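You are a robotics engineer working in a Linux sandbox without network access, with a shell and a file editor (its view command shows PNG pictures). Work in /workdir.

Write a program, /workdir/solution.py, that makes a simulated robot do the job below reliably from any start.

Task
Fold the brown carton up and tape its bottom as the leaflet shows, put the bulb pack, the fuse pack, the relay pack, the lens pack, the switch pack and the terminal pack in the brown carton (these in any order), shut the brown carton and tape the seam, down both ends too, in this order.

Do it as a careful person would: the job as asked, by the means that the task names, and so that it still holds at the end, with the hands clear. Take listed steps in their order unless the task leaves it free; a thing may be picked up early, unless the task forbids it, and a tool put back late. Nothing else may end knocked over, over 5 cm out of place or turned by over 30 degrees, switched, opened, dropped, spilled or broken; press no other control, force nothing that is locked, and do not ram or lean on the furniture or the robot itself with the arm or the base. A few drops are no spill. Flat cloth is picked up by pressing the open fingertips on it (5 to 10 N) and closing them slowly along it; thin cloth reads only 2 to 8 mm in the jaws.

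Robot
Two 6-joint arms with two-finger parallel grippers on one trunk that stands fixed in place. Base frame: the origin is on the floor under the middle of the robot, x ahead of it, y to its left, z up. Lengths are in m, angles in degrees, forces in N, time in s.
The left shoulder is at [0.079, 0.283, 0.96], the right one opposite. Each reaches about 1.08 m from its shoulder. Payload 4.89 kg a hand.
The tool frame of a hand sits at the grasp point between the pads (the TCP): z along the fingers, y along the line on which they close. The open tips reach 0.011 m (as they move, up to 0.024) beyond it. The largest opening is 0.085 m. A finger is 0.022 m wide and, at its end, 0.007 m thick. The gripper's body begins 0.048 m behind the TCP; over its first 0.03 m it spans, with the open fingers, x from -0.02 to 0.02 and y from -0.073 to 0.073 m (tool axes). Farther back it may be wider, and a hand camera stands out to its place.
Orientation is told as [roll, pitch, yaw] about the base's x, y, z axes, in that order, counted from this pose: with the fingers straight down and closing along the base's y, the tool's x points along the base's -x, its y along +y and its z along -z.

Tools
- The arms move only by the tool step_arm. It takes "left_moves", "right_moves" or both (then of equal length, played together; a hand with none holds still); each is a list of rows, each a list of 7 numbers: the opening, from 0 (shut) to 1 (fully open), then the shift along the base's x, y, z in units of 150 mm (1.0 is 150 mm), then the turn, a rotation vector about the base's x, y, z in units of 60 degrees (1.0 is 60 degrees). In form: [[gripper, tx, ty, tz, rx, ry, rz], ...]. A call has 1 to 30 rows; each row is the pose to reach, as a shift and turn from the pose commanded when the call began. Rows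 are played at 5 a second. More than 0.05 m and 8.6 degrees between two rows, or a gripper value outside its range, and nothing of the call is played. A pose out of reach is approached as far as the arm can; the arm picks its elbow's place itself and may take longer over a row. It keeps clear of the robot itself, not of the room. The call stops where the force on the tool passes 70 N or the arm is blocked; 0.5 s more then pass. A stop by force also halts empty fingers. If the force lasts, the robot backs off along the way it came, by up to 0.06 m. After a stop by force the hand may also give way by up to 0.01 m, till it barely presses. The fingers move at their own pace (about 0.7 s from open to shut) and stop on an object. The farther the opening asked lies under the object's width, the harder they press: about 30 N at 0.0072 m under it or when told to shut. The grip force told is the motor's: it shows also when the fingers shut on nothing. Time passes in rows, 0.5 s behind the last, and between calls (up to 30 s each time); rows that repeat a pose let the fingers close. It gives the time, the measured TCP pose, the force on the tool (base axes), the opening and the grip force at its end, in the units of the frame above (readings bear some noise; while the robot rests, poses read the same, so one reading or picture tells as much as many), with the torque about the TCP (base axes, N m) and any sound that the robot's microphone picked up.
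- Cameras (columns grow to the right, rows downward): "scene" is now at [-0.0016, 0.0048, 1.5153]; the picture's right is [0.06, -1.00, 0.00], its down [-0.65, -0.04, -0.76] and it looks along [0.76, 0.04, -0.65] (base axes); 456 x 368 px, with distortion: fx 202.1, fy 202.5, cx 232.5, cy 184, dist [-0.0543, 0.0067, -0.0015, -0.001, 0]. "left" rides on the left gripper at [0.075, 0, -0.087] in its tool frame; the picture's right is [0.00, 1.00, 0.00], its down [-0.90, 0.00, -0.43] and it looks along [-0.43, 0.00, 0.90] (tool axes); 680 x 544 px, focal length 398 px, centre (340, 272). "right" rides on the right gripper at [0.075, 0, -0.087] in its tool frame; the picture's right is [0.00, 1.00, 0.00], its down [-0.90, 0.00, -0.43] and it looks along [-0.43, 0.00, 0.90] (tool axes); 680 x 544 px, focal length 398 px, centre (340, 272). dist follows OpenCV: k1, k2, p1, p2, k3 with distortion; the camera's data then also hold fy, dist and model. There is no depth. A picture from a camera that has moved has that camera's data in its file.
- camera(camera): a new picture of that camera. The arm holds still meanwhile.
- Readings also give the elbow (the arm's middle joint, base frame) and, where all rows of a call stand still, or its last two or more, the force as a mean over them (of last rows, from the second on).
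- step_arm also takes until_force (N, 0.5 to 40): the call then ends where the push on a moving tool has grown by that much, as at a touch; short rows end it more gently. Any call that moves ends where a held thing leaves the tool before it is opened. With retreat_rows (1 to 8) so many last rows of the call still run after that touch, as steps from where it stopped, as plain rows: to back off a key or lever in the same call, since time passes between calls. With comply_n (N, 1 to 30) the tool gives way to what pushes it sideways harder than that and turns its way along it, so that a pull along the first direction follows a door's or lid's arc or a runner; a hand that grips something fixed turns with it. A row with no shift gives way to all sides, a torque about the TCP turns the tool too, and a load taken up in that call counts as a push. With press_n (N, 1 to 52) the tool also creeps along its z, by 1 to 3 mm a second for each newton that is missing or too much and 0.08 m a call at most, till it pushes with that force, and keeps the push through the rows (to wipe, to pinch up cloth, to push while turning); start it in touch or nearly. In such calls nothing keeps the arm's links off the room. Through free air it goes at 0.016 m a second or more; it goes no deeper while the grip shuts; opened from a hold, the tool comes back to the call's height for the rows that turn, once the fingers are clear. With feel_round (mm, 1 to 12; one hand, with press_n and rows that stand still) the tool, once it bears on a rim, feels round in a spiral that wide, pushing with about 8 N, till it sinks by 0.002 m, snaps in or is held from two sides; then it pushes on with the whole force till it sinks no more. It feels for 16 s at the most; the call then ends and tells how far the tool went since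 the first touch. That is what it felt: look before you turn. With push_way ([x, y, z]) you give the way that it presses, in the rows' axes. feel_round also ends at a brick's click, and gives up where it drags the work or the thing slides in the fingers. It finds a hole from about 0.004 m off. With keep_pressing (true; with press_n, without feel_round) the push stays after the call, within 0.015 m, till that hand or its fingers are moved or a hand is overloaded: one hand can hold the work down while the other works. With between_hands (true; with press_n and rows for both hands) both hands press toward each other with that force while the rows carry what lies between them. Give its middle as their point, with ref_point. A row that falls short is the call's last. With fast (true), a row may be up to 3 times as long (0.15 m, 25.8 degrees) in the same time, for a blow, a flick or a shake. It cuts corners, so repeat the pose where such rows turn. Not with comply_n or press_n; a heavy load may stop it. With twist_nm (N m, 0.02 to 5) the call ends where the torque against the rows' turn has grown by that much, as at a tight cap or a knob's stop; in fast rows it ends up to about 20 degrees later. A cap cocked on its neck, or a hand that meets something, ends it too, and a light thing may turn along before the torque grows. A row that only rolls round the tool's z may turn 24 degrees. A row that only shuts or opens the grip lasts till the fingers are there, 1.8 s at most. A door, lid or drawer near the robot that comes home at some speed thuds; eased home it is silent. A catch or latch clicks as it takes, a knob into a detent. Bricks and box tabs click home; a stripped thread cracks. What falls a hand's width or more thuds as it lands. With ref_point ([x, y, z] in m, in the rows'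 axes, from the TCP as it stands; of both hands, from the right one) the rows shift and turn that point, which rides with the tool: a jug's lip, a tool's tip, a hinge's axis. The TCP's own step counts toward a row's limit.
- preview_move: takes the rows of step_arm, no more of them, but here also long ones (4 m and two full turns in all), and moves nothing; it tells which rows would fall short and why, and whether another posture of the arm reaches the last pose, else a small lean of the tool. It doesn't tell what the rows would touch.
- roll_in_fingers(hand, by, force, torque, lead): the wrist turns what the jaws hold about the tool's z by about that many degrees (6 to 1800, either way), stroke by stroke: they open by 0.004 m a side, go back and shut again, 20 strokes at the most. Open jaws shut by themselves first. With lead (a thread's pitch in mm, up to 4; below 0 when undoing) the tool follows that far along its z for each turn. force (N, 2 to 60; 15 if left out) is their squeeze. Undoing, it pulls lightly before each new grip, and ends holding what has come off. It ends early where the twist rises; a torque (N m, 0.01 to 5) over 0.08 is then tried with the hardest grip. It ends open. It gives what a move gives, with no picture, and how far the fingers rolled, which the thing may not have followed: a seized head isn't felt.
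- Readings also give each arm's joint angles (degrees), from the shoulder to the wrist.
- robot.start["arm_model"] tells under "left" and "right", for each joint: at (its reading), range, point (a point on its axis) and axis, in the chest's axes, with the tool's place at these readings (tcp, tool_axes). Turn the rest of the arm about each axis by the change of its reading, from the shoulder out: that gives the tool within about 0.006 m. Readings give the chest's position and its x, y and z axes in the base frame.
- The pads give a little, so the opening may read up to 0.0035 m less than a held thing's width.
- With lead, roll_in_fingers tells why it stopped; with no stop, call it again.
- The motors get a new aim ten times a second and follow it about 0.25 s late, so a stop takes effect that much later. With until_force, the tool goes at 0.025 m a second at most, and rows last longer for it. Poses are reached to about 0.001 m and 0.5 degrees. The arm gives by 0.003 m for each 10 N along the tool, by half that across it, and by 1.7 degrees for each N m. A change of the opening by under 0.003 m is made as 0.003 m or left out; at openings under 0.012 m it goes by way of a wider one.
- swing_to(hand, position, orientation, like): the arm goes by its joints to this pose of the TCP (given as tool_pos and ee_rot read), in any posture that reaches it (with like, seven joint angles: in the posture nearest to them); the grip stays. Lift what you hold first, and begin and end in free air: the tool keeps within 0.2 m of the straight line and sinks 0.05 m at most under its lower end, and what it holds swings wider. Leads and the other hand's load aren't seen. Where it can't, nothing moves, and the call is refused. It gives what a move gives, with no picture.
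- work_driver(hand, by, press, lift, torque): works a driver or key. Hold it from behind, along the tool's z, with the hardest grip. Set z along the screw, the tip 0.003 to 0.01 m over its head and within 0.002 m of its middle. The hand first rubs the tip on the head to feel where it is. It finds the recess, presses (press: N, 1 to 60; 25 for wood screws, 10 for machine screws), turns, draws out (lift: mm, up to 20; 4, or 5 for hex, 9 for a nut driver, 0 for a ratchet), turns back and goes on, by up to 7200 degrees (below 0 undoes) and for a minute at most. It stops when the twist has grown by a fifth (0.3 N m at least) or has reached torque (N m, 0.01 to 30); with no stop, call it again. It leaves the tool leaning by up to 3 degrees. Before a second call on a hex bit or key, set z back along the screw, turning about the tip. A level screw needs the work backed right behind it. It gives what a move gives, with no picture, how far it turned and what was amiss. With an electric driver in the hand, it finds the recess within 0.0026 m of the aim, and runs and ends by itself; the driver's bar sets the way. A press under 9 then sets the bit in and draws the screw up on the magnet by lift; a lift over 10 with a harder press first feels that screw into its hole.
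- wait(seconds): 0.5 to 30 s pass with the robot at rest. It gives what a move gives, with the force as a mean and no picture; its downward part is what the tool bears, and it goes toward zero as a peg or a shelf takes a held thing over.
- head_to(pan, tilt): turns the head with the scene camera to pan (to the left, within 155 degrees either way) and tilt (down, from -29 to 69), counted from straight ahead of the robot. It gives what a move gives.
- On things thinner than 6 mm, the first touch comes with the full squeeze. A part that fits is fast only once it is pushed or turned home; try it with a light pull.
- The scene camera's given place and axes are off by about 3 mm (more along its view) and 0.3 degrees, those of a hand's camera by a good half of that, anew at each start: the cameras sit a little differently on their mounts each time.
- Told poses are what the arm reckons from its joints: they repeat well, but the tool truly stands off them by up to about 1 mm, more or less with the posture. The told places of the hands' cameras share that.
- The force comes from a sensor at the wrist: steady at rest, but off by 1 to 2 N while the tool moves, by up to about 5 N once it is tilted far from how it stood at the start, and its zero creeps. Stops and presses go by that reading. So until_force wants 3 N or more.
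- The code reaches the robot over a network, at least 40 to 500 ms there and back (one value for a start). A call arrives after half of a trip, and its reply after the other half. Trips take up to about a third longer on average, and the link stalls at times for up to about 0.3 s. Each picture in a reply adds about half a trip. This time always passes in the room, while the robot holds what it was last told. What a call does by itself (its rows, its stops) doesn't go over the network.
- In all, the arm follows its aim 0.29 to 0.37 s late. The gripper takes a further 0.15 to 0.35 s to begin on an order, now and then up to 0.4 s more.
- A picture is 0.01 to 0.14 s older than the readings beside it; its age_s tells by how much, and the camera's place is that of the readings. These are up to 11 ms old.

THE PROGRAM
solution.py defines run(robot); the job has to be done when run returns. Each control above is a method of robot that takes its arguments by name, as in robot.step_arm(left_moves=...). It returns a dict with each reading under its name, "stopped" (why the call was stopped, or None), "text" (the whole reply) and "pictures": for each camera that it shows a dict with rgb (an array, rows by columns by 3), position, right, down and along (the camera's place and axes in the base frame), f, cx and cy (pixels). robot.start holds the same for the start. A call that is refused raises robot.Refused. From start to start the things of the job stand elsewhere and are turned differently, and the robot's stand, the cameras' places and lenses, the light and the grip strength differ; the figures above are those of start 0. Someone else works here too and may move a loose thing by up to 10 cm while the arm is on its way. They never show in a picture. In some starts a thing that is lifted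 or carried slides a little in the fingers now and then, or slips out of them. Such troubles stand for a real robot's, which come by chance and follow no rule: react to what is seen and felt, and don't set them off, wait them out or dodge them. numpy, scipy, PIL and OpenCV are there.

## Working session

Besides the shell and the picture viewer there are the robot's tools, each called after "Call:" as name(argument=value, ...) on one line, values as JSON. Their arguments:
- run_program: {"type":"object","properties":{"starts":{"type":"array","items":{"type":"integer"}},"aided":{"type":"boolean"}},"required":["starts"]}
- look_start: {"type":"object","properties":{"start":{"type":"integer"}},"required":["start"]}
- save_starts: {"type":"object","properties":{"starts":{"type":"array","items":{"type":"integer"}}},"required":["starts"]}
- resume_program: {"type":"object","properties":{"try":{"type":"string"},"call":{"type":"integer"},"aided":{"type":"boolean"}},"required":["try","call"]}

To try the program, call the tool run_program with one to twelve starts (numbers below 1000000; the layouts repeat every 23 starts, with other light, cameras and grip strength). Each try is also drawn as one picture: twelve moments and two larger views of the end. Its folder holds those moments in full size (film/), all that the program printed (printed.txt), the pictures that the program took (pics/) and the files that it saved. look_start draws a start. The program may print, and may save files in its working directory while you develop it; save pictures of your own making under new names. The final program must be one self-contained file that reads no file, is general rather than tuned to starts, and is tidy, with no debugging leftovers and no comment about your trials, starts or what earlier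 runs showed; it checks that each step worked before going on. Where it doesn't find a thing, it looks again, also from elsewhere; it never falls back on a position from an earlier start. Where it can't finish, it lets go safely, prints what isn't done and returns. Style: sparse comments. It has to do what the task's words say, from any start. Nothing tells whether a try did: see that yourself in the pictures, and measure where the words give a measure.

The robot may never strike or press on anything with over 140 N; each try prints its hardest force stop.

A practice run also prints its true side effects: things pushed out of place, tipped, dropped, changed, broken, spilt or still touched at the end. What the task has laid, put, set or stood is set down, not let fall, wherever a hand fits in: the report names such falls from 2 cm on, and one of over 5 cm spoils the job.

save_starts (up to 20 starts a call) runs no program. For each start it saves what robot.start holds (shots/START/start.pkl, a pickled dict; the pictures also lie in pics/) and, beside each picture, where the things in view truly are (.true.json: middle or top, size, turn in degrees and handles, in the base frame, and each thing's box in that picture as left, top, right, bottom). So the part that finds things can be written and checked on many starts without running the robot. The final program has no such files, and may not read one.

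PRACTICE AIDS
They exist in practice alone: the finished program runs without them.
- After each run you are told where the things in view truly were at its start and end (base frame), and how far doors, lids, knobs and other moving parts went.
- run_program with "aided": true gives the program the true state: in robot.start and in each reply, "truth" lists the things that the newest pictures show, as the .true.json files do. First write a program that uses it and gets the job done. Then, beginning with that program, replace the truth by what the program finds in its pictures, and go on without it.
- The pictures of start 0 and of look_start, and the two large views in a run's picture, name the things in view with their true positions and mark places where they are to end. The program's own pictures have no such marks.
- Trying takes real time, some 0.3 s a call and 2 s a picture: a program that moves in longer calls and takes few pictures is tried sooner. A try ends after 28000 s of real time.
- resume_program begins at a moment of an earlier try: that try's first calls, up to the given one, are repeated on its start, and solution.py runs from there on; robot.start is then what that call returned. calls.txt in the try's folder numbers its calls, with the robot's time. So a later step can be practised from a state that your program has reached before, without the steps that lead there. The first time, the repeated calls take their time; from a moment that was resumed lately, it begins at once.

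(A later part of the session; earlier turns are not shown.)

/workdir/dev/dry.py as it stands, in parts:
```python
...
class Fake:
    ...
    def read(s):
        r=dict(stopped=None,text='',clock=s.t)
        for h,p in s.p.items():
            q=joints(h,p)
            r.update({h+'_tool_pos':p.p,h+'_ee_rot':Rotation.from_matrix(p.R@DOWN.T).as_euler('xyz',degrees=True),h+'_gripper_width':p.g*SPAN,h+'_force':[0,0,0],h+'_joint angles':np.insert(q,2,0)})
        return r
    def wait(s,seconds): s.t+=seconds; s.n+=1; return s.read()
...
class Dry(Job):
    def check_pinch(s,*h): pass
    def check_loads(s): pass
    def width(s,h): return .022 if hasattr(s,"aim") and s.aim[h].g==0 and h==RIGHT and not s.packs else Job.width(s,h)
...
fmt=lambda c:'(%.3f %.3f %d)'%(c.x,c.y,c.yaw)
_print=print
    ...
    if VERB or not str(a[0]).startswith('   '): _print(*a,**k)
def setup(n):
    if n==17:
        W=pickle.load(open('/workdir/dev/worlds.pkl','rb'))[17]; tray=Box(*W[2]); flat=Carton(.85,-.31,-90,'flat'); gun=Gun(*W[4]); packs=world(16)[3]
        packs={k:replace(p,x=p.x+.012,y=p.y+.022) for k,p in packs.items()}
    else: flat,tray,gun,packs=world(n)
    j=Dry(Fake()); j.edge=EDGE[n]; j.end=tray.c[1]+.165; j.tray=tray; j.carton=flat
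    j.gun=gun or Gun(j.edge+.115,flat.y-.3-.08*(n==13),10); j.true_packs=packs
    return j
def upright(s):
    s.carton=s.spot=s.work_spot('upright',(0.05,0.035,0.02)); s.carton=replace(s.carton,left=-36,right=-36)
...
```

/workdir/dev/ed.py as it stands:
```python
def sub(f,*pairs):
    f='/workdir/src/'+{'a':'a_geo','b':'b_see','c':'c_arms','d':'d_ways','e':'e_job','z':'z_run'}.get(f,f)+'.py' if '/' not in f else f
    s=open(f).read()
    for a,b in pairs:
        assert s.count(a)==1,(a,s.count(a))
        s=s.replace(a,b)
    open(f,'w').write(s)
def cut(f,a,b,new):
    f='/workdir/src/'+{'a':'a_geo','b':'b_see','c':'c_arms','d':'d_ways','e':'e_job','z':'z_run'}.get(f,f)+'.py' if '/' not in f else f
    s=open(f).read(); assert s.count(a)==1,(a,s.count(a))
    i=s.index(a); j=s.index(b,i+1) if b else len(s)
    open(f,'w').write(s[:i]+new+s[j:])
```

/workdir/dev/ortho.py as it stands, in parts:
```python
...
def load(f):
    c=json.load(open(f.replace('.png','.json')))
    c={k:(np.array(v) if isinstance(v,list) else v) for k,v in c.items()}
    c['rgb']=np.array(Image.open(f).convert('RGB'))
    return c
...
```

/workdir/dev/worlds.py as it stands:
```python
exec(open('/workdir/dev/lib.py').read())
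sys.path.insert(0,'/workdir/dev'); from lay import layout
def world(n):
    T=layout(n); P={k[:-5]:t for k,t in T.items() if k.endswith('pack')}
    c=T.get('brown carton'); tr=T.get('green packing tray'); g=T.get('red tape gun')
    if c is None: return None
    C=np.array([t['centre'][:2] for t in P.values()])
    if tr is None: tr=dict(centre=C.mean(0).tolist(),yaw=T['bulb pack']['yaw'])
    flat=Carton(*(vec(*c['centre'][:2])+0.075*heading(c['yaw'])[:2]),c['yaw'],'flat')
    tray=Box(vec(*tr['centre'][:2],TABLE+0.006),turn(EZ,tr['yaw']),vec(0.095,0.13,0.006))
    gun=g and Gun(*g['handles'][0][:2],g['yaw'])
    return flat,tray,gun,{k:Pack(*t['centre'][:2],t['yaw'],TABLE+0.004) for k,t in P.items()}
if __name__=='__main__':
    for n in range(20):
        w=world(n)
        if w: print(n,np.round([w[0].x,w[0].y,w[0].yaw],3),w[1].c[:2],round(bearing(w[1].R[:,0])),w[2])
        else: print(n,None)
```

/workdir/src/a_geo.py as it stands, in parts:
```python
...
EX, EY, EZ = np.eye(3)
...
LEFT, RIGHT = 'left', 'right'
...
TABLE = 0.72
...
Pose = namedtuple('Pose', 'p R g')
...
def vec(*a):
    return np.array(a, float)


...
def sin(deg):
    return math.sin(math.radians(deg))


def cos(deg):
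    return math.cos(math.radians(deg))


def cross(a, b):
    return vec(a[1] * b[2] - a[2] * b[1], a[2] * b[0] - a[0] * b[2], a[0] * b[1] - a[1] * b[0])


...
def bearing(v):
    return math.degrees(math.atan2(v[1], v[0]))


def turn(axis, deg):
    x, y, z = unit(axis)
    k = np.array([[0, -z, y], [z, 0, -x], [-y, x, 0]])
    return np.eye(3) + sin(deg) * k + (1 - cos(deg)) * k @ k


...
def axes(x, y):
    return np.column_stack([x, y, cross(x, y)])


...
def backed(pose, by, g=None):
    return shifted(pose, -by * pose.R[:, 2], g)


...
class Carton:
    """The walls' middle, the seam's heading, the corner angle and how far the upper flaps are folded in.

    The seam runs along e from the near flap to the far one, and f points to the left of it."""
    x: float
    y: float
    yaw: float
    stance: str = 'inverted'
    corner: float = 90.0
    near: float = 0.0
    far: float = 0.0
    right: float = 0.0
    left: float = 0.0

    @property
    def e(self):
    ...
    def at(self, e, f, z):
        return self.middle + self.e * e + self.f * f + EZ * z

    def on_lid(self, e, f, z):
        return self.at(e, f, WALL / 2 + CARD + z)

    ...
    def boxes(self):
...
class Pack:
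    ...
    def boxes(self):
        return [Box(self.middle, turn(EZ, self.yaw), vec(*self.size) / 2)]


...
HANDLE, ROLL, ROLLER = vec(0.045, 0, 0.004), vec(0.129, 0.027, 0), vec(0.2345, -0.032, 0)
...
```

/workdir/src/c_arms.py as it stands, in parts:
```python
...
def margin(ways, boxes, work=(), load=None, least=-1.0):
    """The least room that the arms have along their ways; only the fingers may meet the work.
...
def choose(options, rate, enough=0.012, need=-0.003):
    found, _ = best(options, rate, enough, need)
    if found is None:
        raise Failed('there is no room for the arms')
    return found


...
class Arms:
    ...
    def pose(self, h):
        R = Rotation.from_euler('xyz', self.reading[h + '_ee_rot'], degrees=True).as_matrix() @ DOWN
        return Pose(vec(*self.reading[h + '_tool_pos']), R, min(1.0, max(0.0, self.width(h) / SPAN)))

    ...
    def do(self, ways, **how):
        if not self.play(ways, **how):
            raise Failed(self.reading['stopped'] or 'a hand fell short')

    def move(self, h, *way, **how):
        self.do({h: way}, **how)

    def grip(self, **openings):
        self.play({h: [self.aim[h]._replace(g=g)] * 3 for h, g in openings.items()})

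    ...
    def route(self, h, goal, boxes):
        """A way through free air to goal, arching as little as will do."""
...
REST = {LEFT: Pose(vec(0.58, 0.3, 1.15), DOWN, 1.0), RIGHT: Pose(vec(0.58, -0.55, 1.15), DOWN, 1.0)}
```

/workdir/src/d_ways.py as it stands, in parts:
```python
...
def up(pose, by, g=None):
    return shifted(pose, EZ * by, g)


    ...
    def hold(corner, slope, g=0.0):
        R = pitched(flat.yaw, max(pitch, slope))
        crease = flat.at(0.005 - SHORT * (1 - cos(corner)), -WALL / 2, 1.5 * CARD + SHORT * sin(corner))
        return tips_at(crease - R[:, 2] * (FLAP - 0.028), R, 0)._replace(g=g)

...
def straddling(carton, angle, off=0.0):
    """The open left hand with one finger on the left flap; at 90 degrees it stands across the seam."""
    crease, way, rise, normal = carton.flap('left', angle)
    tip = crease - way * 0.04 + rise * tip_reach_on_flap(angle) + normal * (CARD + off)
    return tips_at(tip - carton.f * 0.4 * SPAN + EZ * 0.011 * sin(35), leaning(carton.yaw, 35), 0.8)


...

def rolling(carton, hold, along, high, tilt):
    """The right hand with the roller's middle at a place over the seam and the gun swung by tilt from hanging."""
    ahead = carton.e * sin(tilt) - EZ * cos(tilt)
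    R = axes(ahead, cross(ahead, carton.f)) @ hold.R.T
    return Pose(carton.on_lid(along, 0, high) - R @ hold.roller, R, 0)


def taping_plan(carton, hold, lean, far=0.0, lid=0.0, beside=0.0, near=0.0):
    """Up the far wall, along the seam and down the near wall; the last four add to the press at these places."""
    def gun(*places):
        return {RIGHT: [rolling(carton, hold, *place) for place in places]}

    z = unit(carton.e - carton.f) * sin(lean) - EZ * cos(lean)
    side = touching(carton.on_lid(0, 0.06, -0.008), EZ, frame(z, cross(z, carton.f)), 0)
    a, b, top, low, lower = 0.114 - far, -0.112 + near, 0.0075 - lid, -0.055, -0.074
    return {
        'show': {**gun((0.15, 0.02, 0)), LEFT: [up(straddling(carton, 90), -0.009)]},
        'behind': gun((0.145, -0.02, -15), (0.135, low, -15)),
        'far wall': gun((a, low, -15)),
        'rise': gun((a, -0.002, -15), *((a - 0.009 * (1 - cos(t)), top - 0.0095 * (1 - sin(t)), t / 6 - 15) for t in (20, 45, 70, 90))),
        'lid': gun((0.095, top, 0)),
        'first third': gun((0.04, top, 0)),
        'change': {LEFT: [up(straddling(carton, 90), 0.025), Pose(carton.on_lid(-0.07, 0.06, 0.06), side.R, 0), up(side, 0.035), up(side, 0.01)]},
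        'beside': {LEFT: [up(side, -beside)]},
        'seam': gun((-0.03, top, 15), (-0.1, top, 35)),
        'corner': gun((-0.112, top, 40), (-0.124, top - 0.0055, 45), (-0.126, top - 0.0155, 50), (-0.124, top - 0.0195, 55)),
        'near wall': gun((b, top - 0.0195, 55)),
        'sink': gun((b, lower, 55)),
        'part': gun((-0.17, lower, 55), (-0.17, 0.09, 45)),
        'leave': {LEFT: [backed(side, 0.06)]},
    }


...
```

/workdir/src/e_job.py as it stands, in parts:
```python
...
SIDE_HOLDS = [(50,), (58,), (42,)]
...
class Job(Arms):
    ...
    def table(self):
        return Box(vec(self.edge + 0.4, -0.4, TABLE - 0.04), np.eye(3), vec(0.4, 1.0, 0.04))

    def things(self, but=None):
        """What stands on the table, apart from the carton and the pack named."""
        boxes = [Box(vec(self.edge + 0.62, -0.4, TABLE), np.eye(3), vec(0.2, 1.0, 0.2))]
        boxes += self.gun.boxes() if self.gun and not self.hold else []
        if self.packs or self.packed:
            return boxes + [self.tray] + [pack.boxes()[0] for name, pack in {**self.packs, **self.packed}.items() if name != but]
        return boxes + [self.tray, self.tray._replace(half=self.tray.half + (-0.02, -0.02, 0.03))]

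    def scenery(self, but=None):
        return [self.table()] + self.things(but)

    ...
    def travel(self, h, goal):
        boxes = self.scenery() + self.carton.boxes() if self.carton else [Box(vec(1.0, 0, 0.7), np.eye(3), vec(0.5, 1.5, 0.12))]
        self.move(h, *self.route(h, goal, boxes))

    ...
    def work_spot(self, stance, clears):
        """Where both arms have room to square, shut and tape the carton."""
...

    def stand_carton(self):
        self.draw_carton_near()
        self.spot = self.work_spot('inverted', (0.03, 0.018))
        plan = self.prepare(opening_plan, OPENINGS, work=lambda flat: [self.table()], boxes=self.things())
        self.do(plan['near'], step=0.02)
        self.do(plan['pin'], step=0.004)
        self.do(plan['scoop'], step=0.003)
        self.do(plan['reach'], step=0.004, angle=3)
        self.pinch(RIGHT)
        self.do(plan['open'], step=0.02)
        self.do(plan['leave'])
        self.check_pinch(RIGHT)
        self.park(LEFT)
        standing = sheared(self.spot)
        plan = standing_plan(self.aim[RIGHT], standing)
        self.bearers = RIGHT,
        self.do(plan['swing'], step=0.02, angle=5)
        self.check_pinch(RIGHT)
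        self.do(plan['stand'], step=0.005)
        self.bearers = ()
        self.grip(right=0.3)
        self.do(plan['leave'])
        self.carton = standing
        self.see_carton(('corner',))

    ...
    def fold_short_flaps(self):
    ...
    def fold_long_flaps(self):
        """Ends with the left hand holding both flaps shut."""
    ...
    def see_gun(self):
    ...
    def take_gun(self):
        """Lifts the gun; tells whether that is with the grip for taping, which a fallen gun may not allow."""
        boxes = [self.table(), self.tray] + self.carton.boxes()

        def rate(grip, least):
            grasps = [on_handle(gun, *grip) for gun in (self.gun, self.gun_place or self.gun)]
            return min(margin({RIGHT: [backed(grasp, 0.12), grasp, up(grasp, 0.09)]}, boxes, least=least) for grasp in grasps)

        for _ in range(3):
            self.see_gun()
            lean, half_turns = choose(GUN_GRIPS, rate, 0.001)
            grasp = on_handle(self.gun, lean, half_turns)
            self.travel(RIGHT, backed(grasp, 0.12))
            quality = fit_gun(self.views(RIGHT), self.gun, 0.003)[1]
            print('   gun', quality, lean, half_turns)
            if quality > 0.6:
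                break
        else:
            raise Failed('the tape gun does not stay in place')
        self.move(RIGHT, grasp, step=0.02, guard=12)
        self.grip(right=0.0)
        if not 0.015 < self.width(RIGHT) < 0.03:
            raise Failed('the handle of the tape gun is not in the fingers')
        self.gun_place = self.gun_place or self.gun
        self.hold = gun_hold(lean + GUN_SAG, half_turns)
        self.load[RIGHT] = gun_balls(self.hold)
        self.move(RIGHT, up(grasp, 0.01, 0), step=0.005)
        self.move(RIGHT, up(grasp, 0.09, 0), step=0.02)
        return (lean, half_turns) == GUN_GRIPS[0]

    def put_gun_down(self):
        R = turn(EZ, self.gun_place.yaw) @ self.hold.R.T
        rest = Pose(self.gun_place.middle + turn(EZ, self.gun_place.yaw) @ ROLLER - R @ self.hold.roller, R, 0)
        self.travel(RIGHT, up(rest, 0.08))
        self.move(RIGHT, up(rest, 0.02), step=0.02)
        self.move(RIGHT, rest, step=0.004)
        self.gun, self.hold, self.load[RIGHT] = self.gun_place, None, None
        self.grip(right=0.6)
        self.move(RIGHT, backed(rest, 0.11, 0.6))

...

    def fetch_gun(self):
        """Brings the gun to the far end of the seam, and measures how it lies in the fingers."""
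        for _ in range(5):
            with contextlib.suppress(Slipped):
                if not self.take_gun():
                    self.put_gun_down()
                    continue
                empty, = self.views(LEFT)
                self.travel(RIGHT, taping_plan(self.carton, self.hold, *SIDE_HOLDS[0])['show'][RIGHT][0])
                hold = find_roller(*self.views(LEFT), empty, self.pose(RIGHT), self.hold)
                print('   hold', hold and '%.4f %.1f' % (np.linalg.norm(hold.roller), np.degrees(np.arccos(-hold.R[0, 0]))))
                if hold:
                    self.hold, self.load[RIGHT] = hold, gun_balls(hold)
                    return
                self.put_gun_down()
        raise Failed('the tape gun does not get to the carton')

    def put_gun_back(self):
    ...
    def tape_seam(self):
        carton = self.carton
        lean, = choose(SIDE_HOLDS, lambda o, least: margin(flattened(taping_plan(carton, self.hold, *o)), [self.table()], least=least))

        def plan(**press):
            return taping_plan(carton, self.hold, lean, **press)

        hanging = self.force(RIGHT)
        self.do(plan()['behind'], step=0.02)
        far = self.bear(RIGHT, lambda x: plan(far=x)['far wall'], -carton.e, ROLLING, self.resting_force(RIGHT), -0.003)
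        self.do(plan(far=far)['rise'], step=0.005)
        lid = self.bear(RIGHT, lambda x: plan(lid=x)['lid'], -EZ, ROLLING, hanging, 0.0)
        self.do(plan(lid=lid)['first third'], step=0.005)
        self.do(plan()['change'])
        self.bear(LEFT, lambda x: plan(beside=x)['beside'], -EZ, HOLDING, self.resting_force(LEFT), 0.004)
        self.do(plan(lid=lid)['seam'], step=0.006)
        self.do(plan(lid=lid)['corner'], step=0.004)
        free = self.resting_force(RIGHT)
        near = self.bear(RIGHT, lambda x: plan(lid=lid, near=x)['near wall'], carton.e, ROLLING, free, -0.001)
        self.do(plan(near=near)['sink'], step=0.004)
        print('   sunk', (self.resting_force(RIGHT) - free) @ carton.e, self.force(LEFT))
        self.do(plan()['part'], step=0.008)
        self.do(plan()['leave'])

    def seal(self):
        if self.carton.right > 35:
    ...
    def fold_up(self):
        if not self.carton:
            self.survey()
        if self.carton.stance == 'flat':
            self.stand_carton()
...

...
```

View /tmp/m.png

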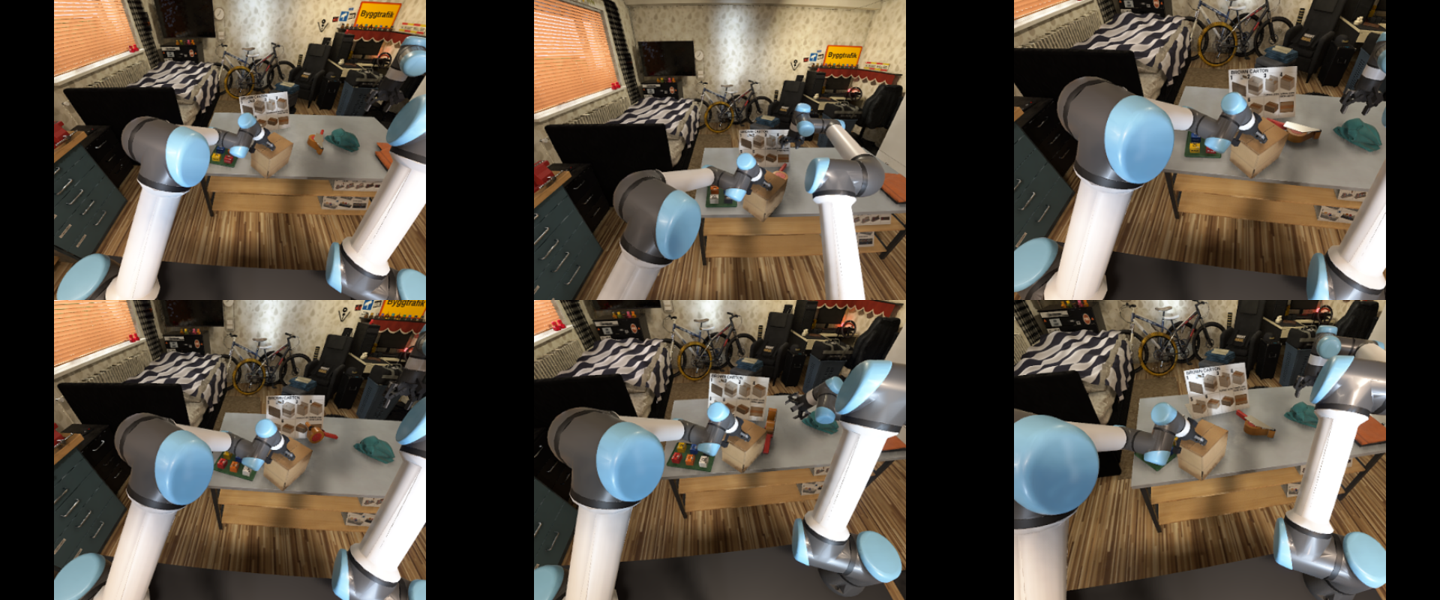

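```bash
cd /workdir && cat > /tmp/p2.py <<'EOF'
exec(open('/workdir/dev/ed.py').read())
cut('d',"def rolling(","def taping_plan(",'''def rolling(carton, hold, along, high, tilt):
    """The right hand with the roller's middle at a place over the seam and the gun swung by tilt from hanging."""
    ahead = carton.e * sin(tilt) - EZ * cos(tilt)
    R = axes(ahead, cross(ahead, carton.f)) @ hold.R.T
    return Pose(carton.on_lid(along, 0, high) - R @ hold.roller, R, 0)


def swinging(hold, place, yaw, dip):
    """The right hand over a place, with the gun's head dipped and just clear of the table."""
    R = turn(EZ, yaw) @ turn(EY, dip) @ hold.R.T
    return Pose(vec(*place[:2], TABLE + 0.065 - (R @ hold.roller)[2]), R, 0)


def bringing_way(carton, hold, start, place):
    """Carries the gun low, so that it falls flat if it slips: to place, round, and up behind the carton."""
    yaw, goal = bearing(start.R @ hold.R[:, 0]), carton.yaw - 90
    behind = rolling(carton, hold, 0.17, 0, 0).p
    stations = np.array([[*start.p[:2], yaw, 0], [*place, yaw, 0], [*place, yaw - 20, 40], [*place, goal + 20, 40], [*behind[:2], goal, 90]])
    way = [swinging(hold, at[:2], *at[2:]) for a, b in zip(stations, stations[1:]) for at in np.linspace(a, b, 6)[1:]]
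    return way + [rolling(carton, hold, 0.15, 0.02, 0)]


''')
sub('d',("""        'show': {**gun((0.15, 0.02, 0)), LEFT: [up(straddling(carton, 90), -0.009)]},
        'behind': gun((0.145, -0.02, -15), (0.135, low, -15)),
""","""        'behind': {**gun((0.145, -0.02, -15), (0.135, low, -15)), LEFT: [up(straddling(carton, 90), -0.009)]},
"""))
sub('d',("""{**gun((0.145, -0.02, -15), (0.135, low, -15)), LEFT: [up(straddling(carton, 90), -0.009)]},""","""gun((0.145, -0.02, -15), (0.135, low, -15)),"""),
("""        'behind': gun(""","""        'ready': {**gun((0.15, 0.02, 0)), LEFT: [up(straddling(carton, 90), -0.009)]},
        'behind': gun("""))
sub('e',("""                self.travel(RIGHT, taping_plan(self.carton, self.hold, *SIDE_HOLDS[0])['show'][RIGHT][0])
""","""                self.bring_gun()
"""),
("""    def fetch_gun(self):""","""    def bring_gun(self):
        def rate(way, least):
            return min(margin({RIGHT: way}, [self.table()], least=least),
                       margin({RIGHT: way}, self.things() + self.carton.boxes(), load=self.load, least=least))

        places = [(self.edge + inset, self.carton.y - aside) for inset in (0.15, 0.12) for aside in (0.3, 0.35)]
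        self.move(RIGHT, *choose((bringing_way(self.carton, self.hold, self.aim[RIGHT], place) for place in places), rate, 0.005), step=0.03)

    def fetch_gun(self):"""),
("self.move(RIGHT, up(grasp, 0.09, 0), step=0.02)","self.move(RIGHT, up(grasp, 0.055, 0), step=0.015)"),
("grasp, up(grasp, 0.09)]}","grasp]}"))
EOF
python3 /tmp/p2.py; dev/build; sed -n 60,100p dev/dry.py
cat > /tmp/t.py <<'EOF'
import sys; sys.argv=['x','stand_carton','5']
src=open('/workdir/dev/dry.py').read()
exec(src[:src.index("def setup(n)")]); exec(src[src.index("def setup(n)"):].split("\n    return j")[0]+"\n    return j")
for n in (0,2,5,8,12,13,16,17):
  for st in ('inverted','upright'):
    j=setup(n); j.carton=j.work_spot(st,(0.03,0.018)); j.carton=replace(j.carton,near=90,far=90,left=90,right=90)
    j.aim[LEFT]=j.robot.p[LEFT]=up(straddling(j.carton,90),-.009); j.aim[RIGHT]=j.robot.p[RIGHT]=REST[RIGHT]; j.reading=j.robot.read()
    try:
        j.take_gun(); t=j.robot.t
        rooms=[]
        for place in [(j.edge + inset, j.carton.y - aside) for inset in (0.15, 0.12) for aside in (0.3, 0.35)]:
            w=bringing_way(j.carton,j.hold,j.aim[RIGHT],place)
            rooms.append('%.0f/%.0f'%(1000*margin({RIGHT:w},[j.table()]),1000*margin({RIGHT:w},j.things()+j.carton.boxes(),load=j.load)))
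        j.bring_gun(); t=j.robot.t-t
        j.tape_seam()
        R = turn(EZ, j.gun_place.yaw) @ j.hold.R.T
        rest = Pose(j.gun_place.middle + turn(EZ, j.gun_place.yaw) @ ROLLER - R @ j.hold.roller, R, 0)
        w=j.route(RIGHT,up(rest,.08),j.scenery()+j.carton.boxes())
        c=np.array([p.p+p.R@(j.hold.roller+j.hold.R@(ROLL-ROLLER)) for p in w])
        _print(n,st[:3],rooms,'%.1fs'%t,len(w),' '.join('%.0f,%.0f'%((x-j.edge)*100,(z-TABLE)*100) for x,y,z in c[::max(1,len(c)//8)]))
    except Failed as e: _print(n,st,rooms,e)
EOF
timeout 500 python3 /tmp/t.py
```

```text
2008 lines
    j.gun=gun or Gun(j.edge+.115,flat.y-.3-.08*(n==13),10); j.true_packs=packs
    return j
def upright(s):
    s.carton=s.spot=s.work_spot('upright',(0.05,0.035,0.02)); s.carton=replace(s.carton,left=-36,right=-36)
Dry.upright=upright
if __name__=='__main__':
  for n in map(int,sys.argv[2].split(',')) if len(sys.argv)>2 else sorted(EDGE):
    j=setup(n); t0=time.time(); out=[]
    try:
        j.overview(SURVEYS[0])
        for st in sys.argv[1].split(','):
            getattr(j,st)(); out.append('%s(%.2f %.2f %d)'%(st[:4],j.carton.x-j.edge,j.carton.y,j.carton.yaw))
        print(n,'ok',*out[-4:],'t%.0f calls %d cpu %.0f'%(j.robot.t,j.robot.n,time.time()-t0))
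    except Exception as e:
        print(n,'FAIL',*out[-2:],repr(e)[:120],[f.name+':%d'%f.lineno for f in traceback.extract_tb(e.__traceback__)][1:5])
0 inv ['49/22', '49/22', '49/22', '49/22'] 10.0s 35 -1,38 5,36 11,34 16,32 20,29 23,26 24,23 23,21 24,15
0 upr ['49/22', '49/22', '49/22', '49/22'] 9.6s 34 -1,31 5,29 11,28 16,26 20,24 23,21 24,19 24,17 24,12
2 inv ['49/22', '49/22', '49/22', '49/22'] 10.0s 51 -8,39 -4,40 4,38 10,35 16,32 21,28 24,23 25,18 24,13
2 upr ['49/22', '49/22', '49/22', '49/22'] 9.6s 48 -3,32 1,33 8,31 14,29 19,26 23,22 25,18 25,14
5 inv ['49/22', '49/22', '49/22', '49/22'] 10.0s 46 -4,39 0,40 7,37 14,34 19,30 23,27 25,23 26,19 24,16 24,11
5 upr ['49/22', '49/22', '49/22', '49/22'] 9.6s 44 -3,32 0,33 7,31 13,28 19,25 22,22 25,18 26,15 25,12
8 inv ['49/22', '49/22', '49/22', '49/22'] 10.0s 42 -4,39 0,40 8,37 14,34 19,30 23,26 24,21 24,17 24,12
8 upr ['49/22', '49/22', '49/22', '49/22'] 9.6s 39 -3,32 -1,34 5,32 11,30 15,27 19,24 22,21 24,18 25,15 24,12
12 inv ['49/22', '49/22', '49/22', '49/22'] 11.0s 49 -4,39 2,40 11,37 19,33 24,29 27,25 26,22 24,19 24,11
12 upr ['49/22', '49/22', '49/22', '49/22'] 10.6s 45 -1,31 7,30 14,28 20,26 24,24 26,22 27,21 25,20 23,17
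13 inv ['49/22', '49/22', '49/22', '49/22'] 10.0s 43 -4,40 0,40 8,37 14,34 19,30 23,26 25,22 25,18 24,14
13 upr ['49/22', '49/22', '49/22', '49/22'] 9.6s 37 -1,31 5,29 11,28 16,26 20,24 23,22 24,20 25,17 24,16 24,11
16 inv ['49/22', '49/22', '49/22', '49/22'] 10.0s 45 -4,39 -0,40 6,38 13,35 18,31 22,27 24,23 26,19 25,14
16 upr ['49/22', '49/22', '49/22', '49/22'] 9.6s 43 -2,31 5,30 11,28 17,26 21,24 24,22 25,20 25,17 24,14
17 inv ['49/22', '49/22', '49/22', '49/22'] 10.2s 45 -4,39 -0,40 7,38 13,34 19,31 23,27 25,22 26,18 25,14
17 upr ['49/22', '49/22', '49/22', '49/22'] 9.8s 42 -2,31 6,30 12,28 18,26 22,24 24,21 25,19 25,17 23,13
```

```bash
cd /workdir && cat > /tmp/p3.py <<'EOF'
exec(open('/workdir/dev/ed.py').read())
sub('d',("""    way = [swinging(hold, at[:2], *at[2:]) for a, b in zip(stations, stations[1:]) for at in np.linspace(a, b, 6)[1:]]
    return way + [rolling(carton, hold, 0.15, 0.02, 0)]
""","""    way = [stations[0]] + [at for a, b in zip(stations, stations[1:]) for at in np.linspace(a, b, 7)[1:]]
    return [swinging(hold, at[:2], *at[2:]) for at in way] + [rolling(carton, hold, 0.15, 0.02, 0)]
"""),
("""        'leave': {LEFT: [backed(side, 0.06)]},
""","""        'back': {**gun((-0.1, 0.07, 35), (0.03, 0.05, 10), (0.15, 0.05, 0)), LEFT: [backed(side, 0.06)]},
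"""))
cut('e',"    def put_gun_down(self):","    def check_loads(",'''    def gun_rest(self):
        """The right hand with the held gun lying in its place."""
        R = turn(EZ, self.gun_place.yaw) @ self.hold.R.T
        return Pose(self.gun_place.middle + turn(EZ, self.gun_place.yaw) @ ROLLER - R @ self.hold.roller, R, 0)

    def put_gun_down(self):
        rest = self.gun_rest()
        self.travel(RIGHT, up(rest, 0.036))
        self.move(RIGHT, rest, step=0.004)
        self.gun, self.hold, self.load[RIGHT] = self.gun_place, None, None
        self.grip(right=0.6)
        self.move(RIGHT, backed(rest, 0.11, 0.6))

''')
cut('e',"    def bring_gun(self):","    def fetch_gun(",'''    def low_way(self, start):
        def rate(way, least):
            return min(margin({RIGHT: way}, [self.table()], least=least),
                       margin({RIGHT: way}, self.things() + self.carton.boxes(), load=self.load, least=least))

        places = [(self.edge + inset, self.carton.y - aside) for inset in (0.15, 0.12) for aside in (0.3, 0.35)]
        return choose((bringing_way(self.carton, self.hold, start, place) for place in places), rate, 0.005)

''')
sub('e',("                self.bring_gun()\n","                self.move(RIGHT, *self.low_way(self.aim[RIGHT]), step=0.03)\n"),
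("""        self.do(plan()['leave'])

    def seal""","""        with contextlib.suppress(Slipped):
            self.do(plan()['back'])
            self.move(RIGHT, *self.low_way(self.gun_rest())[::-1], step=0.03)

    def seal"""),
("self.move(RIGHT, up(grasp, 0.055, 0), step=0.015)","self.move(RIGHT, up(grasp, 0.05, 0), step=0.015)"))
EOF
python3 /tmp/p3.py; dev/build; timeout 550 python3 dev/dry.py stand_carton,square_carton,seal,turn_over,open_wide,seal,withdraw 2>&1 | cut -c1-150 | tail -20
cat > dev/e32.py <<'EOF'
def script(job):
    job.fold_up(); job.fold_short_flaps(); job.fold_long_flaps()
    seed = int(abs(job.carton.y) * 1e5) % 3
    for i in range(3):
        k = ((10, 16, 21), (13, 19, 22), (15, 20, 23))[seed][i]
        try:
            while not job.take_gun(): job.put_gun_down()
            way = job.low_way(job.aim[RIGHT])
            job.move(RIGHT, *way[:k], way[k]._replace(g=0.8), way[k + 1]._replace(g=0.8), step=0.03)
            job.grip(right=0.8); job.wait(); job.check_loads()
        except Slipped:
            p = job.pose(RIGHT)
            _print('drop', k, np.round(p.p, 2), end=' ')
        try:
            job.see_gun()
        finally:
            _print(fmt(job.gun), '#%d' % job.robot.n)
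    job.put_gun_back()
EOF
dev/build dev/e32.py
```

```text
2013 lines
0 ok turn(0.10 -0.14 -88) open(0.10 -0.14 -48) seal(0.10 -0.14 -48) with(0.10 -0.14 -48) t579 calls 192 cpu 2
1 ok turn(0.10 -0.16 -88) open(0.10 -0.20 -48) seal(0.10 -0.20 -48) with(0.10 -0.20 -48) t565 calls 187 cpu 2
2 ok turn(0.10 -0.24 -80) open(0.10 -0.28 -48) seal(0.10 -0.28 -48) with(0.10 -0.28 -48) t609 calls 197 cpu 5
5 ok turn(0.10 -0.18 -88) open(0.10 -0.20 -48) seal(0.10 -0.20 -48) with(0.10 -0.20 -48) t562 calls 186 cpu 2
6 ok turn(0.10 -0.28 -88) open(0.10 -0.30 -48) seal(0.10 -0.30 -48) with(0.10 -0.30 -48) t602 calls 194 cpu 5
7 ok turn(0.10 -0.14 -88) open(0.10 -0.14 -48) seal(0.10 -0.14 -48) with(0.10 -0.14 -48) t580 calls 193 cpu 2
8 ok turn(0.10 -0.15 -96) open(0.10 -0.18 -48) seal(0.10 -0.18 -48) with(0.10 -0.18 -48) t572 calls 189 cpu 3
9 ok turn(0.10 -0.14 -88) open(0.10 -0.14 -48) seal(0.10 -0.14 -48) with(0.10 -0.14 -48) t580 calls 193 cpu 2
10 ok turn(0.10 -0.14 -88) open(0.10 -0.15 -48) seal(0.10 -0.15 -48) with(0.10 -0.15 -48) t573 calls 190 cpu 2
11 ok turn(0.10 -0.19 -88) open(0.10 -0.21 -48) seal(0.10 -0.21 -48) with(0.10 -0.21 -48) t565 calls 186 cpu 3
12 ok turn(0.10 -0.18 -88) open(0.10 -0.15 -48) seal(0.10 -0.15 -48) with(0.10 -0.15 -48) t572 calls 188 cpu 2
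13 ok turn(0.10 -0.14 -88) open(0.10 -0.14 -48) seal(0.10 -0.14 -48) with(0.10 -0.14 -48) t570 calls 190 cpu 2
14 ok turn(0.10 -0.14 -88) open(0.10 -0.15 -48) seal(0.10 -0.15 -48) with(0.10 -0.15 -48) t579 calls 192 cpu 2
15 ok turn(0.10 -0.14 -88) open(0.10 -0.18 -48) seal(0.10 -0.18 -48) with(0.10 -0.18 -48) t560 calls 184 cpu 2
16 ok turn(0.10 -0.20 -88) open(0.10 -0.23 -48) seal(0.10 -0.23 -48) with(0.10 -0.23 -48) t600 calls 195 cpu 3
17 ok turn(0.10 -0.22 -88) open(0.10 -0.21 -48) seal(0.10 -0.21 -48) with(0.10 -0.21 -48) t584 calls 191 cpu 3
19 ok turn(0.10 -0.17 -88) open(0.10 -0.19 -48) seal(0.10 -0.19 -48) with(0.10 -0.19 -48) t574 calls 190 cpu 2
2190 lines
```

Call:
run_program(starts=[0,2,5,11], aided=true)

```text
start 0: the program ran to its end; ended at 345 s after 138 calls; force stops 0; side effects: post carton back bottom is still touched; post carton front bottom is still touched; picture: runs/047_start0/film.png
truly, at the start (base frame, m): brown carton middle [0.843, -0.094, 0.722], turned -97.0 degrees; bulb pack middle [0.807, 0.234, 0.742], turned -99.0 degrees; brown carton inside top [0.802, -0.089, 0.798], turned -97.0 degrees; fuse pack middle [0.79, 0.15, 0.742], turned -104.0 degrees; relay pack middle [0.885, 0.219, 0.742], turned -100.0 degrees; lens pack middle [0.869, 0.135, 0.742], turned -97.0 degrees; switch pack middle [0.964, 0.204, 0.742], turned -103.0 degrees; terminal pack middle [0.947, 0.12, 0.742], turned -101.0 degrees; brown carton back bottom flap middle [0.74, -0.232, 0.731], turned to 0.0 degrees (shut 90.0, open 0.0); brown carton right bottom flap middle [0.74, -0.263, 0.724], turned to -0.0 degrees (shut 90.0, open 0.0); brown carton front bottom flap middle [0.758, -0.083, 0.722], turned to 0.0 degrees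 (shut 90.0, open 0.0); brown carton left bottom flap middle [0.765, -0.054, 0.728], turned to 0.0 degrees (shut 90.0, open 0.0); brown carton back wall middle [0.826, -0.242, 0.731], turned to 178.0 degrees (shut 90.0, open 0.0); green packing tray middle [0.877, 0.177, 0.726], turned -101.0 degrees; brown carton left wall middle [0.847, -0.064, 0.728], turned to 2.0 degrees (shut 90.0, open 0.0); brown carton back top flap middle [0.911, -0.253, 0.731], turned to 0.0 degrees (shut 90.0, open 0.0)
truly, at the end (base frame, m): brown carton middle [0.721, -0.176, 0.844], turned -45.0 degrees; bulb pack middle [0.807, 0.234, 0.742], turned -99.0 degrees; fuse pack middle [0.79, 0.15, 0.742], turned -104.0 degrees; relay pack middle [0.885, 0.219, 0.742], turned -100.0 degrees; brown carton left bottom flap middle [0.727, -0.076, 0.888], turned to 90.0 degrees (shut 90.0, open 0.0); brown carton front bottom flap middle [0.748, -0.149, 0.892], turned to 90.3 degrees (shut 90.0, open 0.0); brown carton back bottom flap middle [0.806, -0.098, 0.892], turned to 90.3 degrees (shut 90.0, open 0.0); brown carton left wall middle [0.701, -0.048, 0.844], turned to 88.1 degrees (shut 90.0, open 0.0); brown carton back wall middle [0.833, -0.071, 0.844], turned to 91.9 degrees (shut 90.0, open 0.0); brown carton right bottom flap middle [0.826, -0.171, 0.888], turned to 90.0 degrees (shut 90.0, open 0.0); brown carton left top flap middle [0.701, -0.047, 0.761], turned to -0.4 degrees (shut 90.0, open 0.0); brown carton right wall middle [0.852, -0.199, 0.844], turned to 88.1 degrees (shut 90.0, open 0.0); brown carton front top flap middle [0.722, -0.175, 0.758], turned to 2.7 degrees (shut 90.0, open 0.0); brown carton right top flap middle [0.853, -0.2, 0.762], turned to -0.9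 degrees (shut 90.0, open 0.0); green packing tray middle [0.877, 0.177, 0.726], turned -101.0 degrees; red tape gun middle [0.931, -0.364, 0.747], turned -103.0 degrees
truly, parts that move: brown carton back bottom flap turns from 90 (shut) to 0 (open) degrees: 0 at the start, -19.8 to 90.3 on the way, 90.3 at the end; brown carton right bottom flap turns from 90 (shut) to 0 (open) degrees: -0 at the start, -1.2 to 93.7 on the way, 90 at the end; brown carton front bottom flap turns from 90 (shut) to 0 (open) degrees: 0 at the start, -0.5 to 90.3 on the way, 90.3 at the end; brown carton left bottom flap turns from 90 (shut) to 0 (open) degrees: 0 at the start, 0 to 92.9 on the way, 90 at the end; brown carton back wall turns from 90 (shut) to 0 (open) degrees: 178 at the start, 45 to 178 on the way, 91.9 at the end; brown carton left wall turns from 90 (shut) to 0 (open) degrees: 2 at the start, 2 to 135 on the way, 88.1 at the end; brown carton back top flap turns from 90 (shut) to 0 (open) degrees: 0 at the start, 0 to 3 on the way, 2.9 at the end; brown carton front top flap turns from 90 (shut) to 0 (open) degrees: 0 at the start, 0 to 5.6 on the way, 2.7 at the end
drop 13 [ 0.83 -0.42  0.91] (0.7537 -0.5316 32.6) #114
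drop 19 [ 0.86 -0.37  0.95] (0.8573 -0.3706 -123.2) #138
FAILED #138 Failed('the tape gun was not found') ['see_gun:1528']

start 2: the program ran to its end; ended at 319 s after 119 calls; force stops 0; side effects: post gun on the floor; post carton back bottom is still touched; post carton front bottom is still touched; picture: runs/047_start2/film.png
truly, at the start (base frame, m): brown carton middle [0.855, -0.265, 0.722], turned -90.0 degrees; bulb pack middle [0.942, -0.03, 0.742], turned 93.0 degrees; brown carton inside top [0.813, -0.265, 0.798], turned -90.0 degrees; fuse pack middle [0.942, 0.056, 0.742], turned 88.0 degrees; relay pack middle [0.862, -0.031, 0.742], turned 92.0 degrees; lens pack middle [0.862, 0.055, 0.742], turned 95.0 degrees; switch pack middle [0.782, -0.032, 0.742], turned 89.0 degrees; terminal pack middle [0.782, 0.054, 0.742], turned 91.0 degrees; brown carton back bottom flap middle [0.769, -0.415, 0.731], turned to 0.0 degrees (shut 90.0, open 0.0); brown carton right bottom flap middle [0.773, -0.445, 0.724], turned to -0.0 degrees (shut 90.0, open 0.0); brown carton front bottom flap middle [0.769, -0.265, 0.722], turned to 0.0 degrees (shut 90.0, open 0.0); brown carton left bottom flap middle [0.773, -0.235, 0.728], turned to 0.0 degrees (shut 90.0, open 0.0); brown carton back wall middle [0.855, -0.415, 0.731], turned to 178.0 degrees (shut 90.0, open 0.0); brown carton left wall middle [0.855, -0.235, 0.728], turned to 2.0 degrees (shut 90.0, open 0.0); brown carton back top flap middle [0.942, -0.415, 0.731], turned to 0.0 degrees (shut 90.0, open 0.0)
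truly, at the end (base frame, m): brown carton middle [0.697, -0.293, 0.844], turned -44.0 degrees; bulb pack middle [0.942, -0.03, 0.742], turned 93.0 degrees; lens pack middle [0.862, 0.055, 0.742], turned 95.0 degrees; switch pack middle [0.782, -0.032, 0.742], turned 89.0 degrees; terminal pack middle [0.782, 0.054, 0.742], turned 91.0 degrees; brown carton left bottom flap middle [0.702, -0.193, 0.888], turned to 90.0 degrees (shut 90.0, open 0.0); brown carton front bottom flap middle [0.723, -0.266, 0.892], turned to 90.3 degrees (shut 90.0, open 0.0); brown carton back bottom flap middle [0.782, -0.215, 0.892], turned to 90.3 degrees (shut 90.0, open 0.0); brown carton left wall middle [0.676, -0.165, 0.844], turned to 87.6 degrees (shut 90.0, open 0.0); brown carton back wall middle [0.808, -0.187, 0.844], turned to 92.4 degrees (shut 90.0, open 0.0); brown carton right bottom flap middle [0.803, -0.287, 0.888], turned to 90.0 degrees (shut 90.0, open 0.0); brown carton left top flap middle [0.676, -0.165, 0.761], turned to -1.3 degrees (shut 90.0, open 0.0); brown carton right wall middle [0.829, -0.315, 0.844], turned to 87.6 degrees (shut 90.0, open 0.0); brown carton front top flap middle [0.698, -0.292, 0.758], turned to 2.1 degrees (shut 90.0, open 0.0); brown carton right top flap middle [0.829, -0.315, 0.762], turned to 0.3 degrees (shut 90.0, open 0.0); green packing tray middle [0.862, 0.012, 0.726], turned 91.0 degrees
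truly, parts that move: brown carton back bottom flap turns from 90 (shut) to 0 (open) degrees: 0 at the start, -12.4 to 90.3 on the way, 90.3 at the end; brown carton right bottom flap turns from 90 (shut) to 0 (open) degrees: -0 at the start, -0.7 to 90 on the way, 90 at the end; brown carton front bottom flap turns from 90 (shut) to 0 (open) degrees: 0 at the start, -0.1 to 90.3 on the way, 90.3 at the end; brown carton left bottom flap turns from 90 (shut) to 0 (open) degrees: 0 at the start, 0 to 90 on the way, 90 at the end; brown carton back wall turns from 90 (shut) to 0 (open) degrees: 178 at the start, 45 to 178 on the way, 92.4 at the end; brown carton left wall turns from 90 (shut) to 0 (open) degrees: 2 at the start, 2 to 135 on the way, 87.6 at the end; brown carton back top flap turns from 90 (shut) to 0 (open) degrees: 0 at the start, 0 to 3 on the way, 3 at the end; brown carton front top flap turns from 90 (shut) to 0 (open) degrees: 0 at the start, 0 to 5.8 on the way, 2.1 at the end
drop 13 [ 0.83 -0.54  0.91] (0.8271 -0.5378 -45.2) #119
FAILED #119 Failed('the tape gun was not found') ['see_gun:1528']

start 5: the program ran to its end; ended at 372 s after 138 calls; force stops 0; side effects: post carton back bottom is still touched; post carton front bottom is still touched; picture: runs/047_start5/film.png
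truly, at the start (base frame, m): brown carton middle [0.771, -0.18, 0.722], turned -92.0 degrees; bulb pack middle [0.814, 0.171, 0.742], turned 167.0 degrees; brown carton inside top [0.729, -0.179, 0.798], turned -92.0 degrees; fuse pack middle [0.731, 0.194, 0.742], turned 162.0 degrees; relay pack middle [0.793, 0.094, 0.742], turned 166.0 degrees; lens pack middle [0.71, 0.117, 0.742], turned 169.0 degrees; switch pack middle [0.772, 0.017, 0.742], turned 163.0 degrees; terminal pack middle [0.689, 0.039, 0.742], turned 165.0 degrees; brown carton left bottom flap middle [0.69, -0.147, 0.728], turned to 0.0 degrees (shut 90.0, open 0.0); brown carton front bottom flap middle [0.685, -0.177, 0.722], turned to 0.0 degrees (shut 90.0, open 0.0); brown carton back bottom flap middle [0.679, -0.327, 0.731], turned to 0.0 degrees (shut 90.0, open 0.0); green packing tray middle [0.751, 0.105, 0.726], turned 165.0 degrees; brown carton left wall middle [0.772, -0.15, 0.728], turned to 2.0 degrees (shut 90.0, open 0.0); brown carton back wall middle [0.765, -0.33, 0.731], turned to 178.0 degrees (shut 90.0, open 0.0); brown carton left top flap middle [0.854, -0.153, 0.728], turned to 0.0 degrees (shut 90.0, open 0.0); brown carton front top flap middle [0.857, -0.183, 0.722], turned to 0.0 degrees (shut 90.0, open 0.0)
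truly, at the end (base frame, m): brown carton middle [0.647, -0.236, 0.844], turned -43.0 degrees; bulb pack middle [0.814, 0.171, 0.742], turned 167.0 degrees; fuse pack middle [0.731, 0.194, 0.742], turned 162.0 degrees; relay pack middle [0.793, 0.094, 0.742], turned 166.0 degrees; lens pack middle [0.71, 0.117, 0.742], turned 169.0 degrees; terminal pack middle [0.689, 0.039, 0.742], turned 165.0 degrees; brown carton left bottom flap middle [0.65, -0.136, 0.888], turned to 90.0 degrees (shut 90.0, open 0.0); brown carton front bottom flap middle [0.673, -0.208, 0.892], turned to 90.3 degrees (shut 90.0, open 0.0); brown carton back bottom flap middle [0.729, -0.155, 0.892], turned to 90.3 degrees (shut 90.0, open 0.0); brown carton left wall middle [0.623, -0.109, 0.844], turned to 88.3 degrees (shut 90.0, open 0.0); brown carton back wall middle [0.755, -0.127, 0.844], turned to 91.7 degrees (shut 90.0, open 0.0); brown carton right bottom flap middle [0.752, -0.228, 0.888], turned to 90.0 degrees (shut 90.0, open 0.0); brown carton left top flap middle [0.623, -0.109, 0.761], turned to -0.1 degrees (shut 90.0, open 0.0); brown carton right wall middle [0.779, -0.255, 0.844], turned to 88.3 degrees (shut 90.0, open 0.0); brown carton front top flap middle [0.649, -0.235, 0.758], turned to 3.2 degrees (shut 90.0, open 0.0); brown carton right top flap middle [0.779, -0.255, 0.761], turned to -0.4 degrees (shut 90.0, open 0.0)
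truly, parts that move: brown carton left bottom flap turns from 90 (shut) to 0 (open) degrees: 0 at the start, 0 to 92.5 on the way, 90 at the end; brown carton front bottom flap turns from 90 (shut) to 0 (open) degrees: 0 at the start, 0 to 90.3 on the way, 90.3 at the end; brown carton back bottom flap turns from 90 (shut) to 0 (open) degrees: 0 at the start, -16.7 to 90.3 on the way, 90.3 at the end; brown carton left wall turns from 90 (shut) to 0 (open) degrees: 2 at the start, 2 to 135 on the way, 88.3 at the end; brown carton back wall turns from 90 (shut) to 0 (open) degrees: 178 at the start, 45 to 178 on the way, 91.7 at the end; brown carton left top flap turns from 90 (shut) to 0 (open) degrees: 0 at the start, -0.1 to 0 on the way, -0.1 at the end; brown carton front top flap turns from 90 (shut) to 0 (open) degrees: 0 at the start, 0 to 6.3 on the way, 3.2 at the end; brown carton back top flap turns from 90 (shut) to 0 (open) degrees: 0 at the start, 0 to 2.5 on the way, 1.1 at the end
drop 10 [ 0.73 -0.48  0.89] (0.6453 -0.4986 -5.6) #115
drop 16 [ 0.73 -0.48  0.91] (0.7312 -0.4770 -98.7) #138
FAILED #138 Failed('the tape gun was not found') ['see_gun:1528']

start 11: the program ran to its end; ended at 274 s after 106 calls; force stops 0; side effects: post carton back bottom is still touched; post carton front bottom is still touched; picture: runs/047_start11/film.png
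truly, at the start (base frame, m): brown carton middle [0.718, -0.211, 0.722], turned -78.0 degrees; bulb pack middle [0.774, 0.169, 0.742], turned 167.0 degrees; brown carton inside top [0.677, -0.22, 0.798], turned -78.0 degrees; fuse pack middle [0.691, 0.191, 0.742], turned 162.0 degrees; relay pack middle [0.753, 0.091, 0.742], turned 166.0 degrees; lens pack middle [0.67, 0.114, 0.742], turned 169.0 degrees; switch pack middle [0.732, 0.014, 0.742], turned 163.0 degrees; terminal pack middle [0.649, 0.037, 0.742], turned 165.0 degrees; brown carton back bottom flap middle [0.664, -0.376, 0.731], turned to 0.0 degrees (shut 90.0, open 0.0); brown carton back wall middle [0.749, -0.358, 0.731], turned to 178.0 degrees (shut 90.0, open 0.0); brown carton front bottom flap middle [0.634, -0.229, 0.722], turned to 0.0 degrees (shut 90.0, open 0.0); brown carton left bottom flap middle [0.632, -0.198, 0.728], turned to 0.0 degrees (shut 90.0, open 0.0); brown carton left wall middle [0.712, -0.182, 0.728], turned to 2.0 degrees (shut 90.0, open 0.0); green packing tray middle [0.712, 0.103, 0.726], turned 165.0 degrees; brown carton back top flap middle [0.833, -0.34, 0.731], turned to 0.0 degrees (shut 90.0, open 0.0); brown carton front top flap middle [0.803, -0.194, 0.722], turned to 0.0 degrees (shut 90.0, open 0.0)
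truly, at the end (base frame, m): brown carton middle [0.629, -0.24, 0.844], turned -46.0 degrees; bulb pack middle [0.774, 0.169, 0.742], turned 167.0 degrees; fuse pack middle [0.691, 0.191, 0.742], turned 162.0 degrees; relay pack middle [0.753, 0.091, 0.742], turned 166.0 degrees; lens pack middle [0.67, 0.114, 0.742], turned 169.0 degrees; terminal pack middle [0.649, 0.037, 0.742], turned 165.0 degrees; brown carton left bottom flap middle [0.638, -0.14, 0.888], turned to 90.0 degrees (shut 90.0, open 0.0); brown carton front bottom flap middle [0.657, -0.213, 0.892], turned to 90.3 degrees (shut 90.0, open 0.0); brown carton back bottom flap middle [0.716, -0.164, 0.892], turned to 90.3 degrees (shut 90.0, open 0.0); brown carton left wall middle [0.613, -0.111, 0.844], turned to 88.0 degrees (shut 90.0, open 0.0); brown carton back wall middle [0.744, -0.137, 0.844], turned to 92.0 degrees (shut 90.0, open 0.0); brown carton right bottom flap middle [0.735, -0.237, 0.888], turned to 90.0 degrees (shut 90.0, open 0.0); brown carton left top flap middle [0.612, -0.111, 0.761], turned to -1.0 degrees (shut 90.0, open 0.0); brown carton right wall middle [0.76, -0.266, 0.844], turned to 88.0 degrees (shut 90.0, open 0.0); brown carton front top flap middle [0.631, -0.239, 0.758], turned to 2.7 degrees (shut 90.0, open 0.0); brown carton right top flap middle [0.76, -0.266, 0.762], turned to -0.6 degrees (shut 90.0, open 0.0)
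truly, parts that move: brown carton back bottom flap turns from 90 (shut) to 0 (open) degrees: 0 at the start, -14.1 to 90.3 on the way, 90.3 at the end; brown carton back wall turns from 90 (shut) to 0 (open) degrees: 178 at the start, 45 to 178 on the way, 92 at the end; brown carton front bottom flap turns from 90 (shut) to 0 (open) degrees: 0 at the start, -0.4 to 90.3 on the way, 90.3 at the end; brown carton left bottom flap turns from 90 (shut) to 0 (open) degrees: 0 at the start, -0.1 to 90 on the way, 90 at the end; brown carton left wall turns from 90 (shut) to 0 (open) degrees: 2 at the start, 2 to 135 on the way, 88 at the end; brown carton back top flap turns from 90 (shut) to 0 (open) degrees: 0 at the start, 0 to 3.7 on the way, 3.7 at the end; brown carton front top flap turns from 90 (shut) to 0 (open) degrees: 0 at the start, 0 to 5.9 on the way, 2.7 at the end; brown carton left top flap turns from 90 (shut) to 0 (open) degrees: 0 at the start, -1 to 0 on the way, -1 at the end
drop 15 [ 0.73 -0.49  0.91] (0.7277 -0.4903 -82.7) #106
FAILED #106 Failed('the tape gun was not found') ['see_gun:1528']
```

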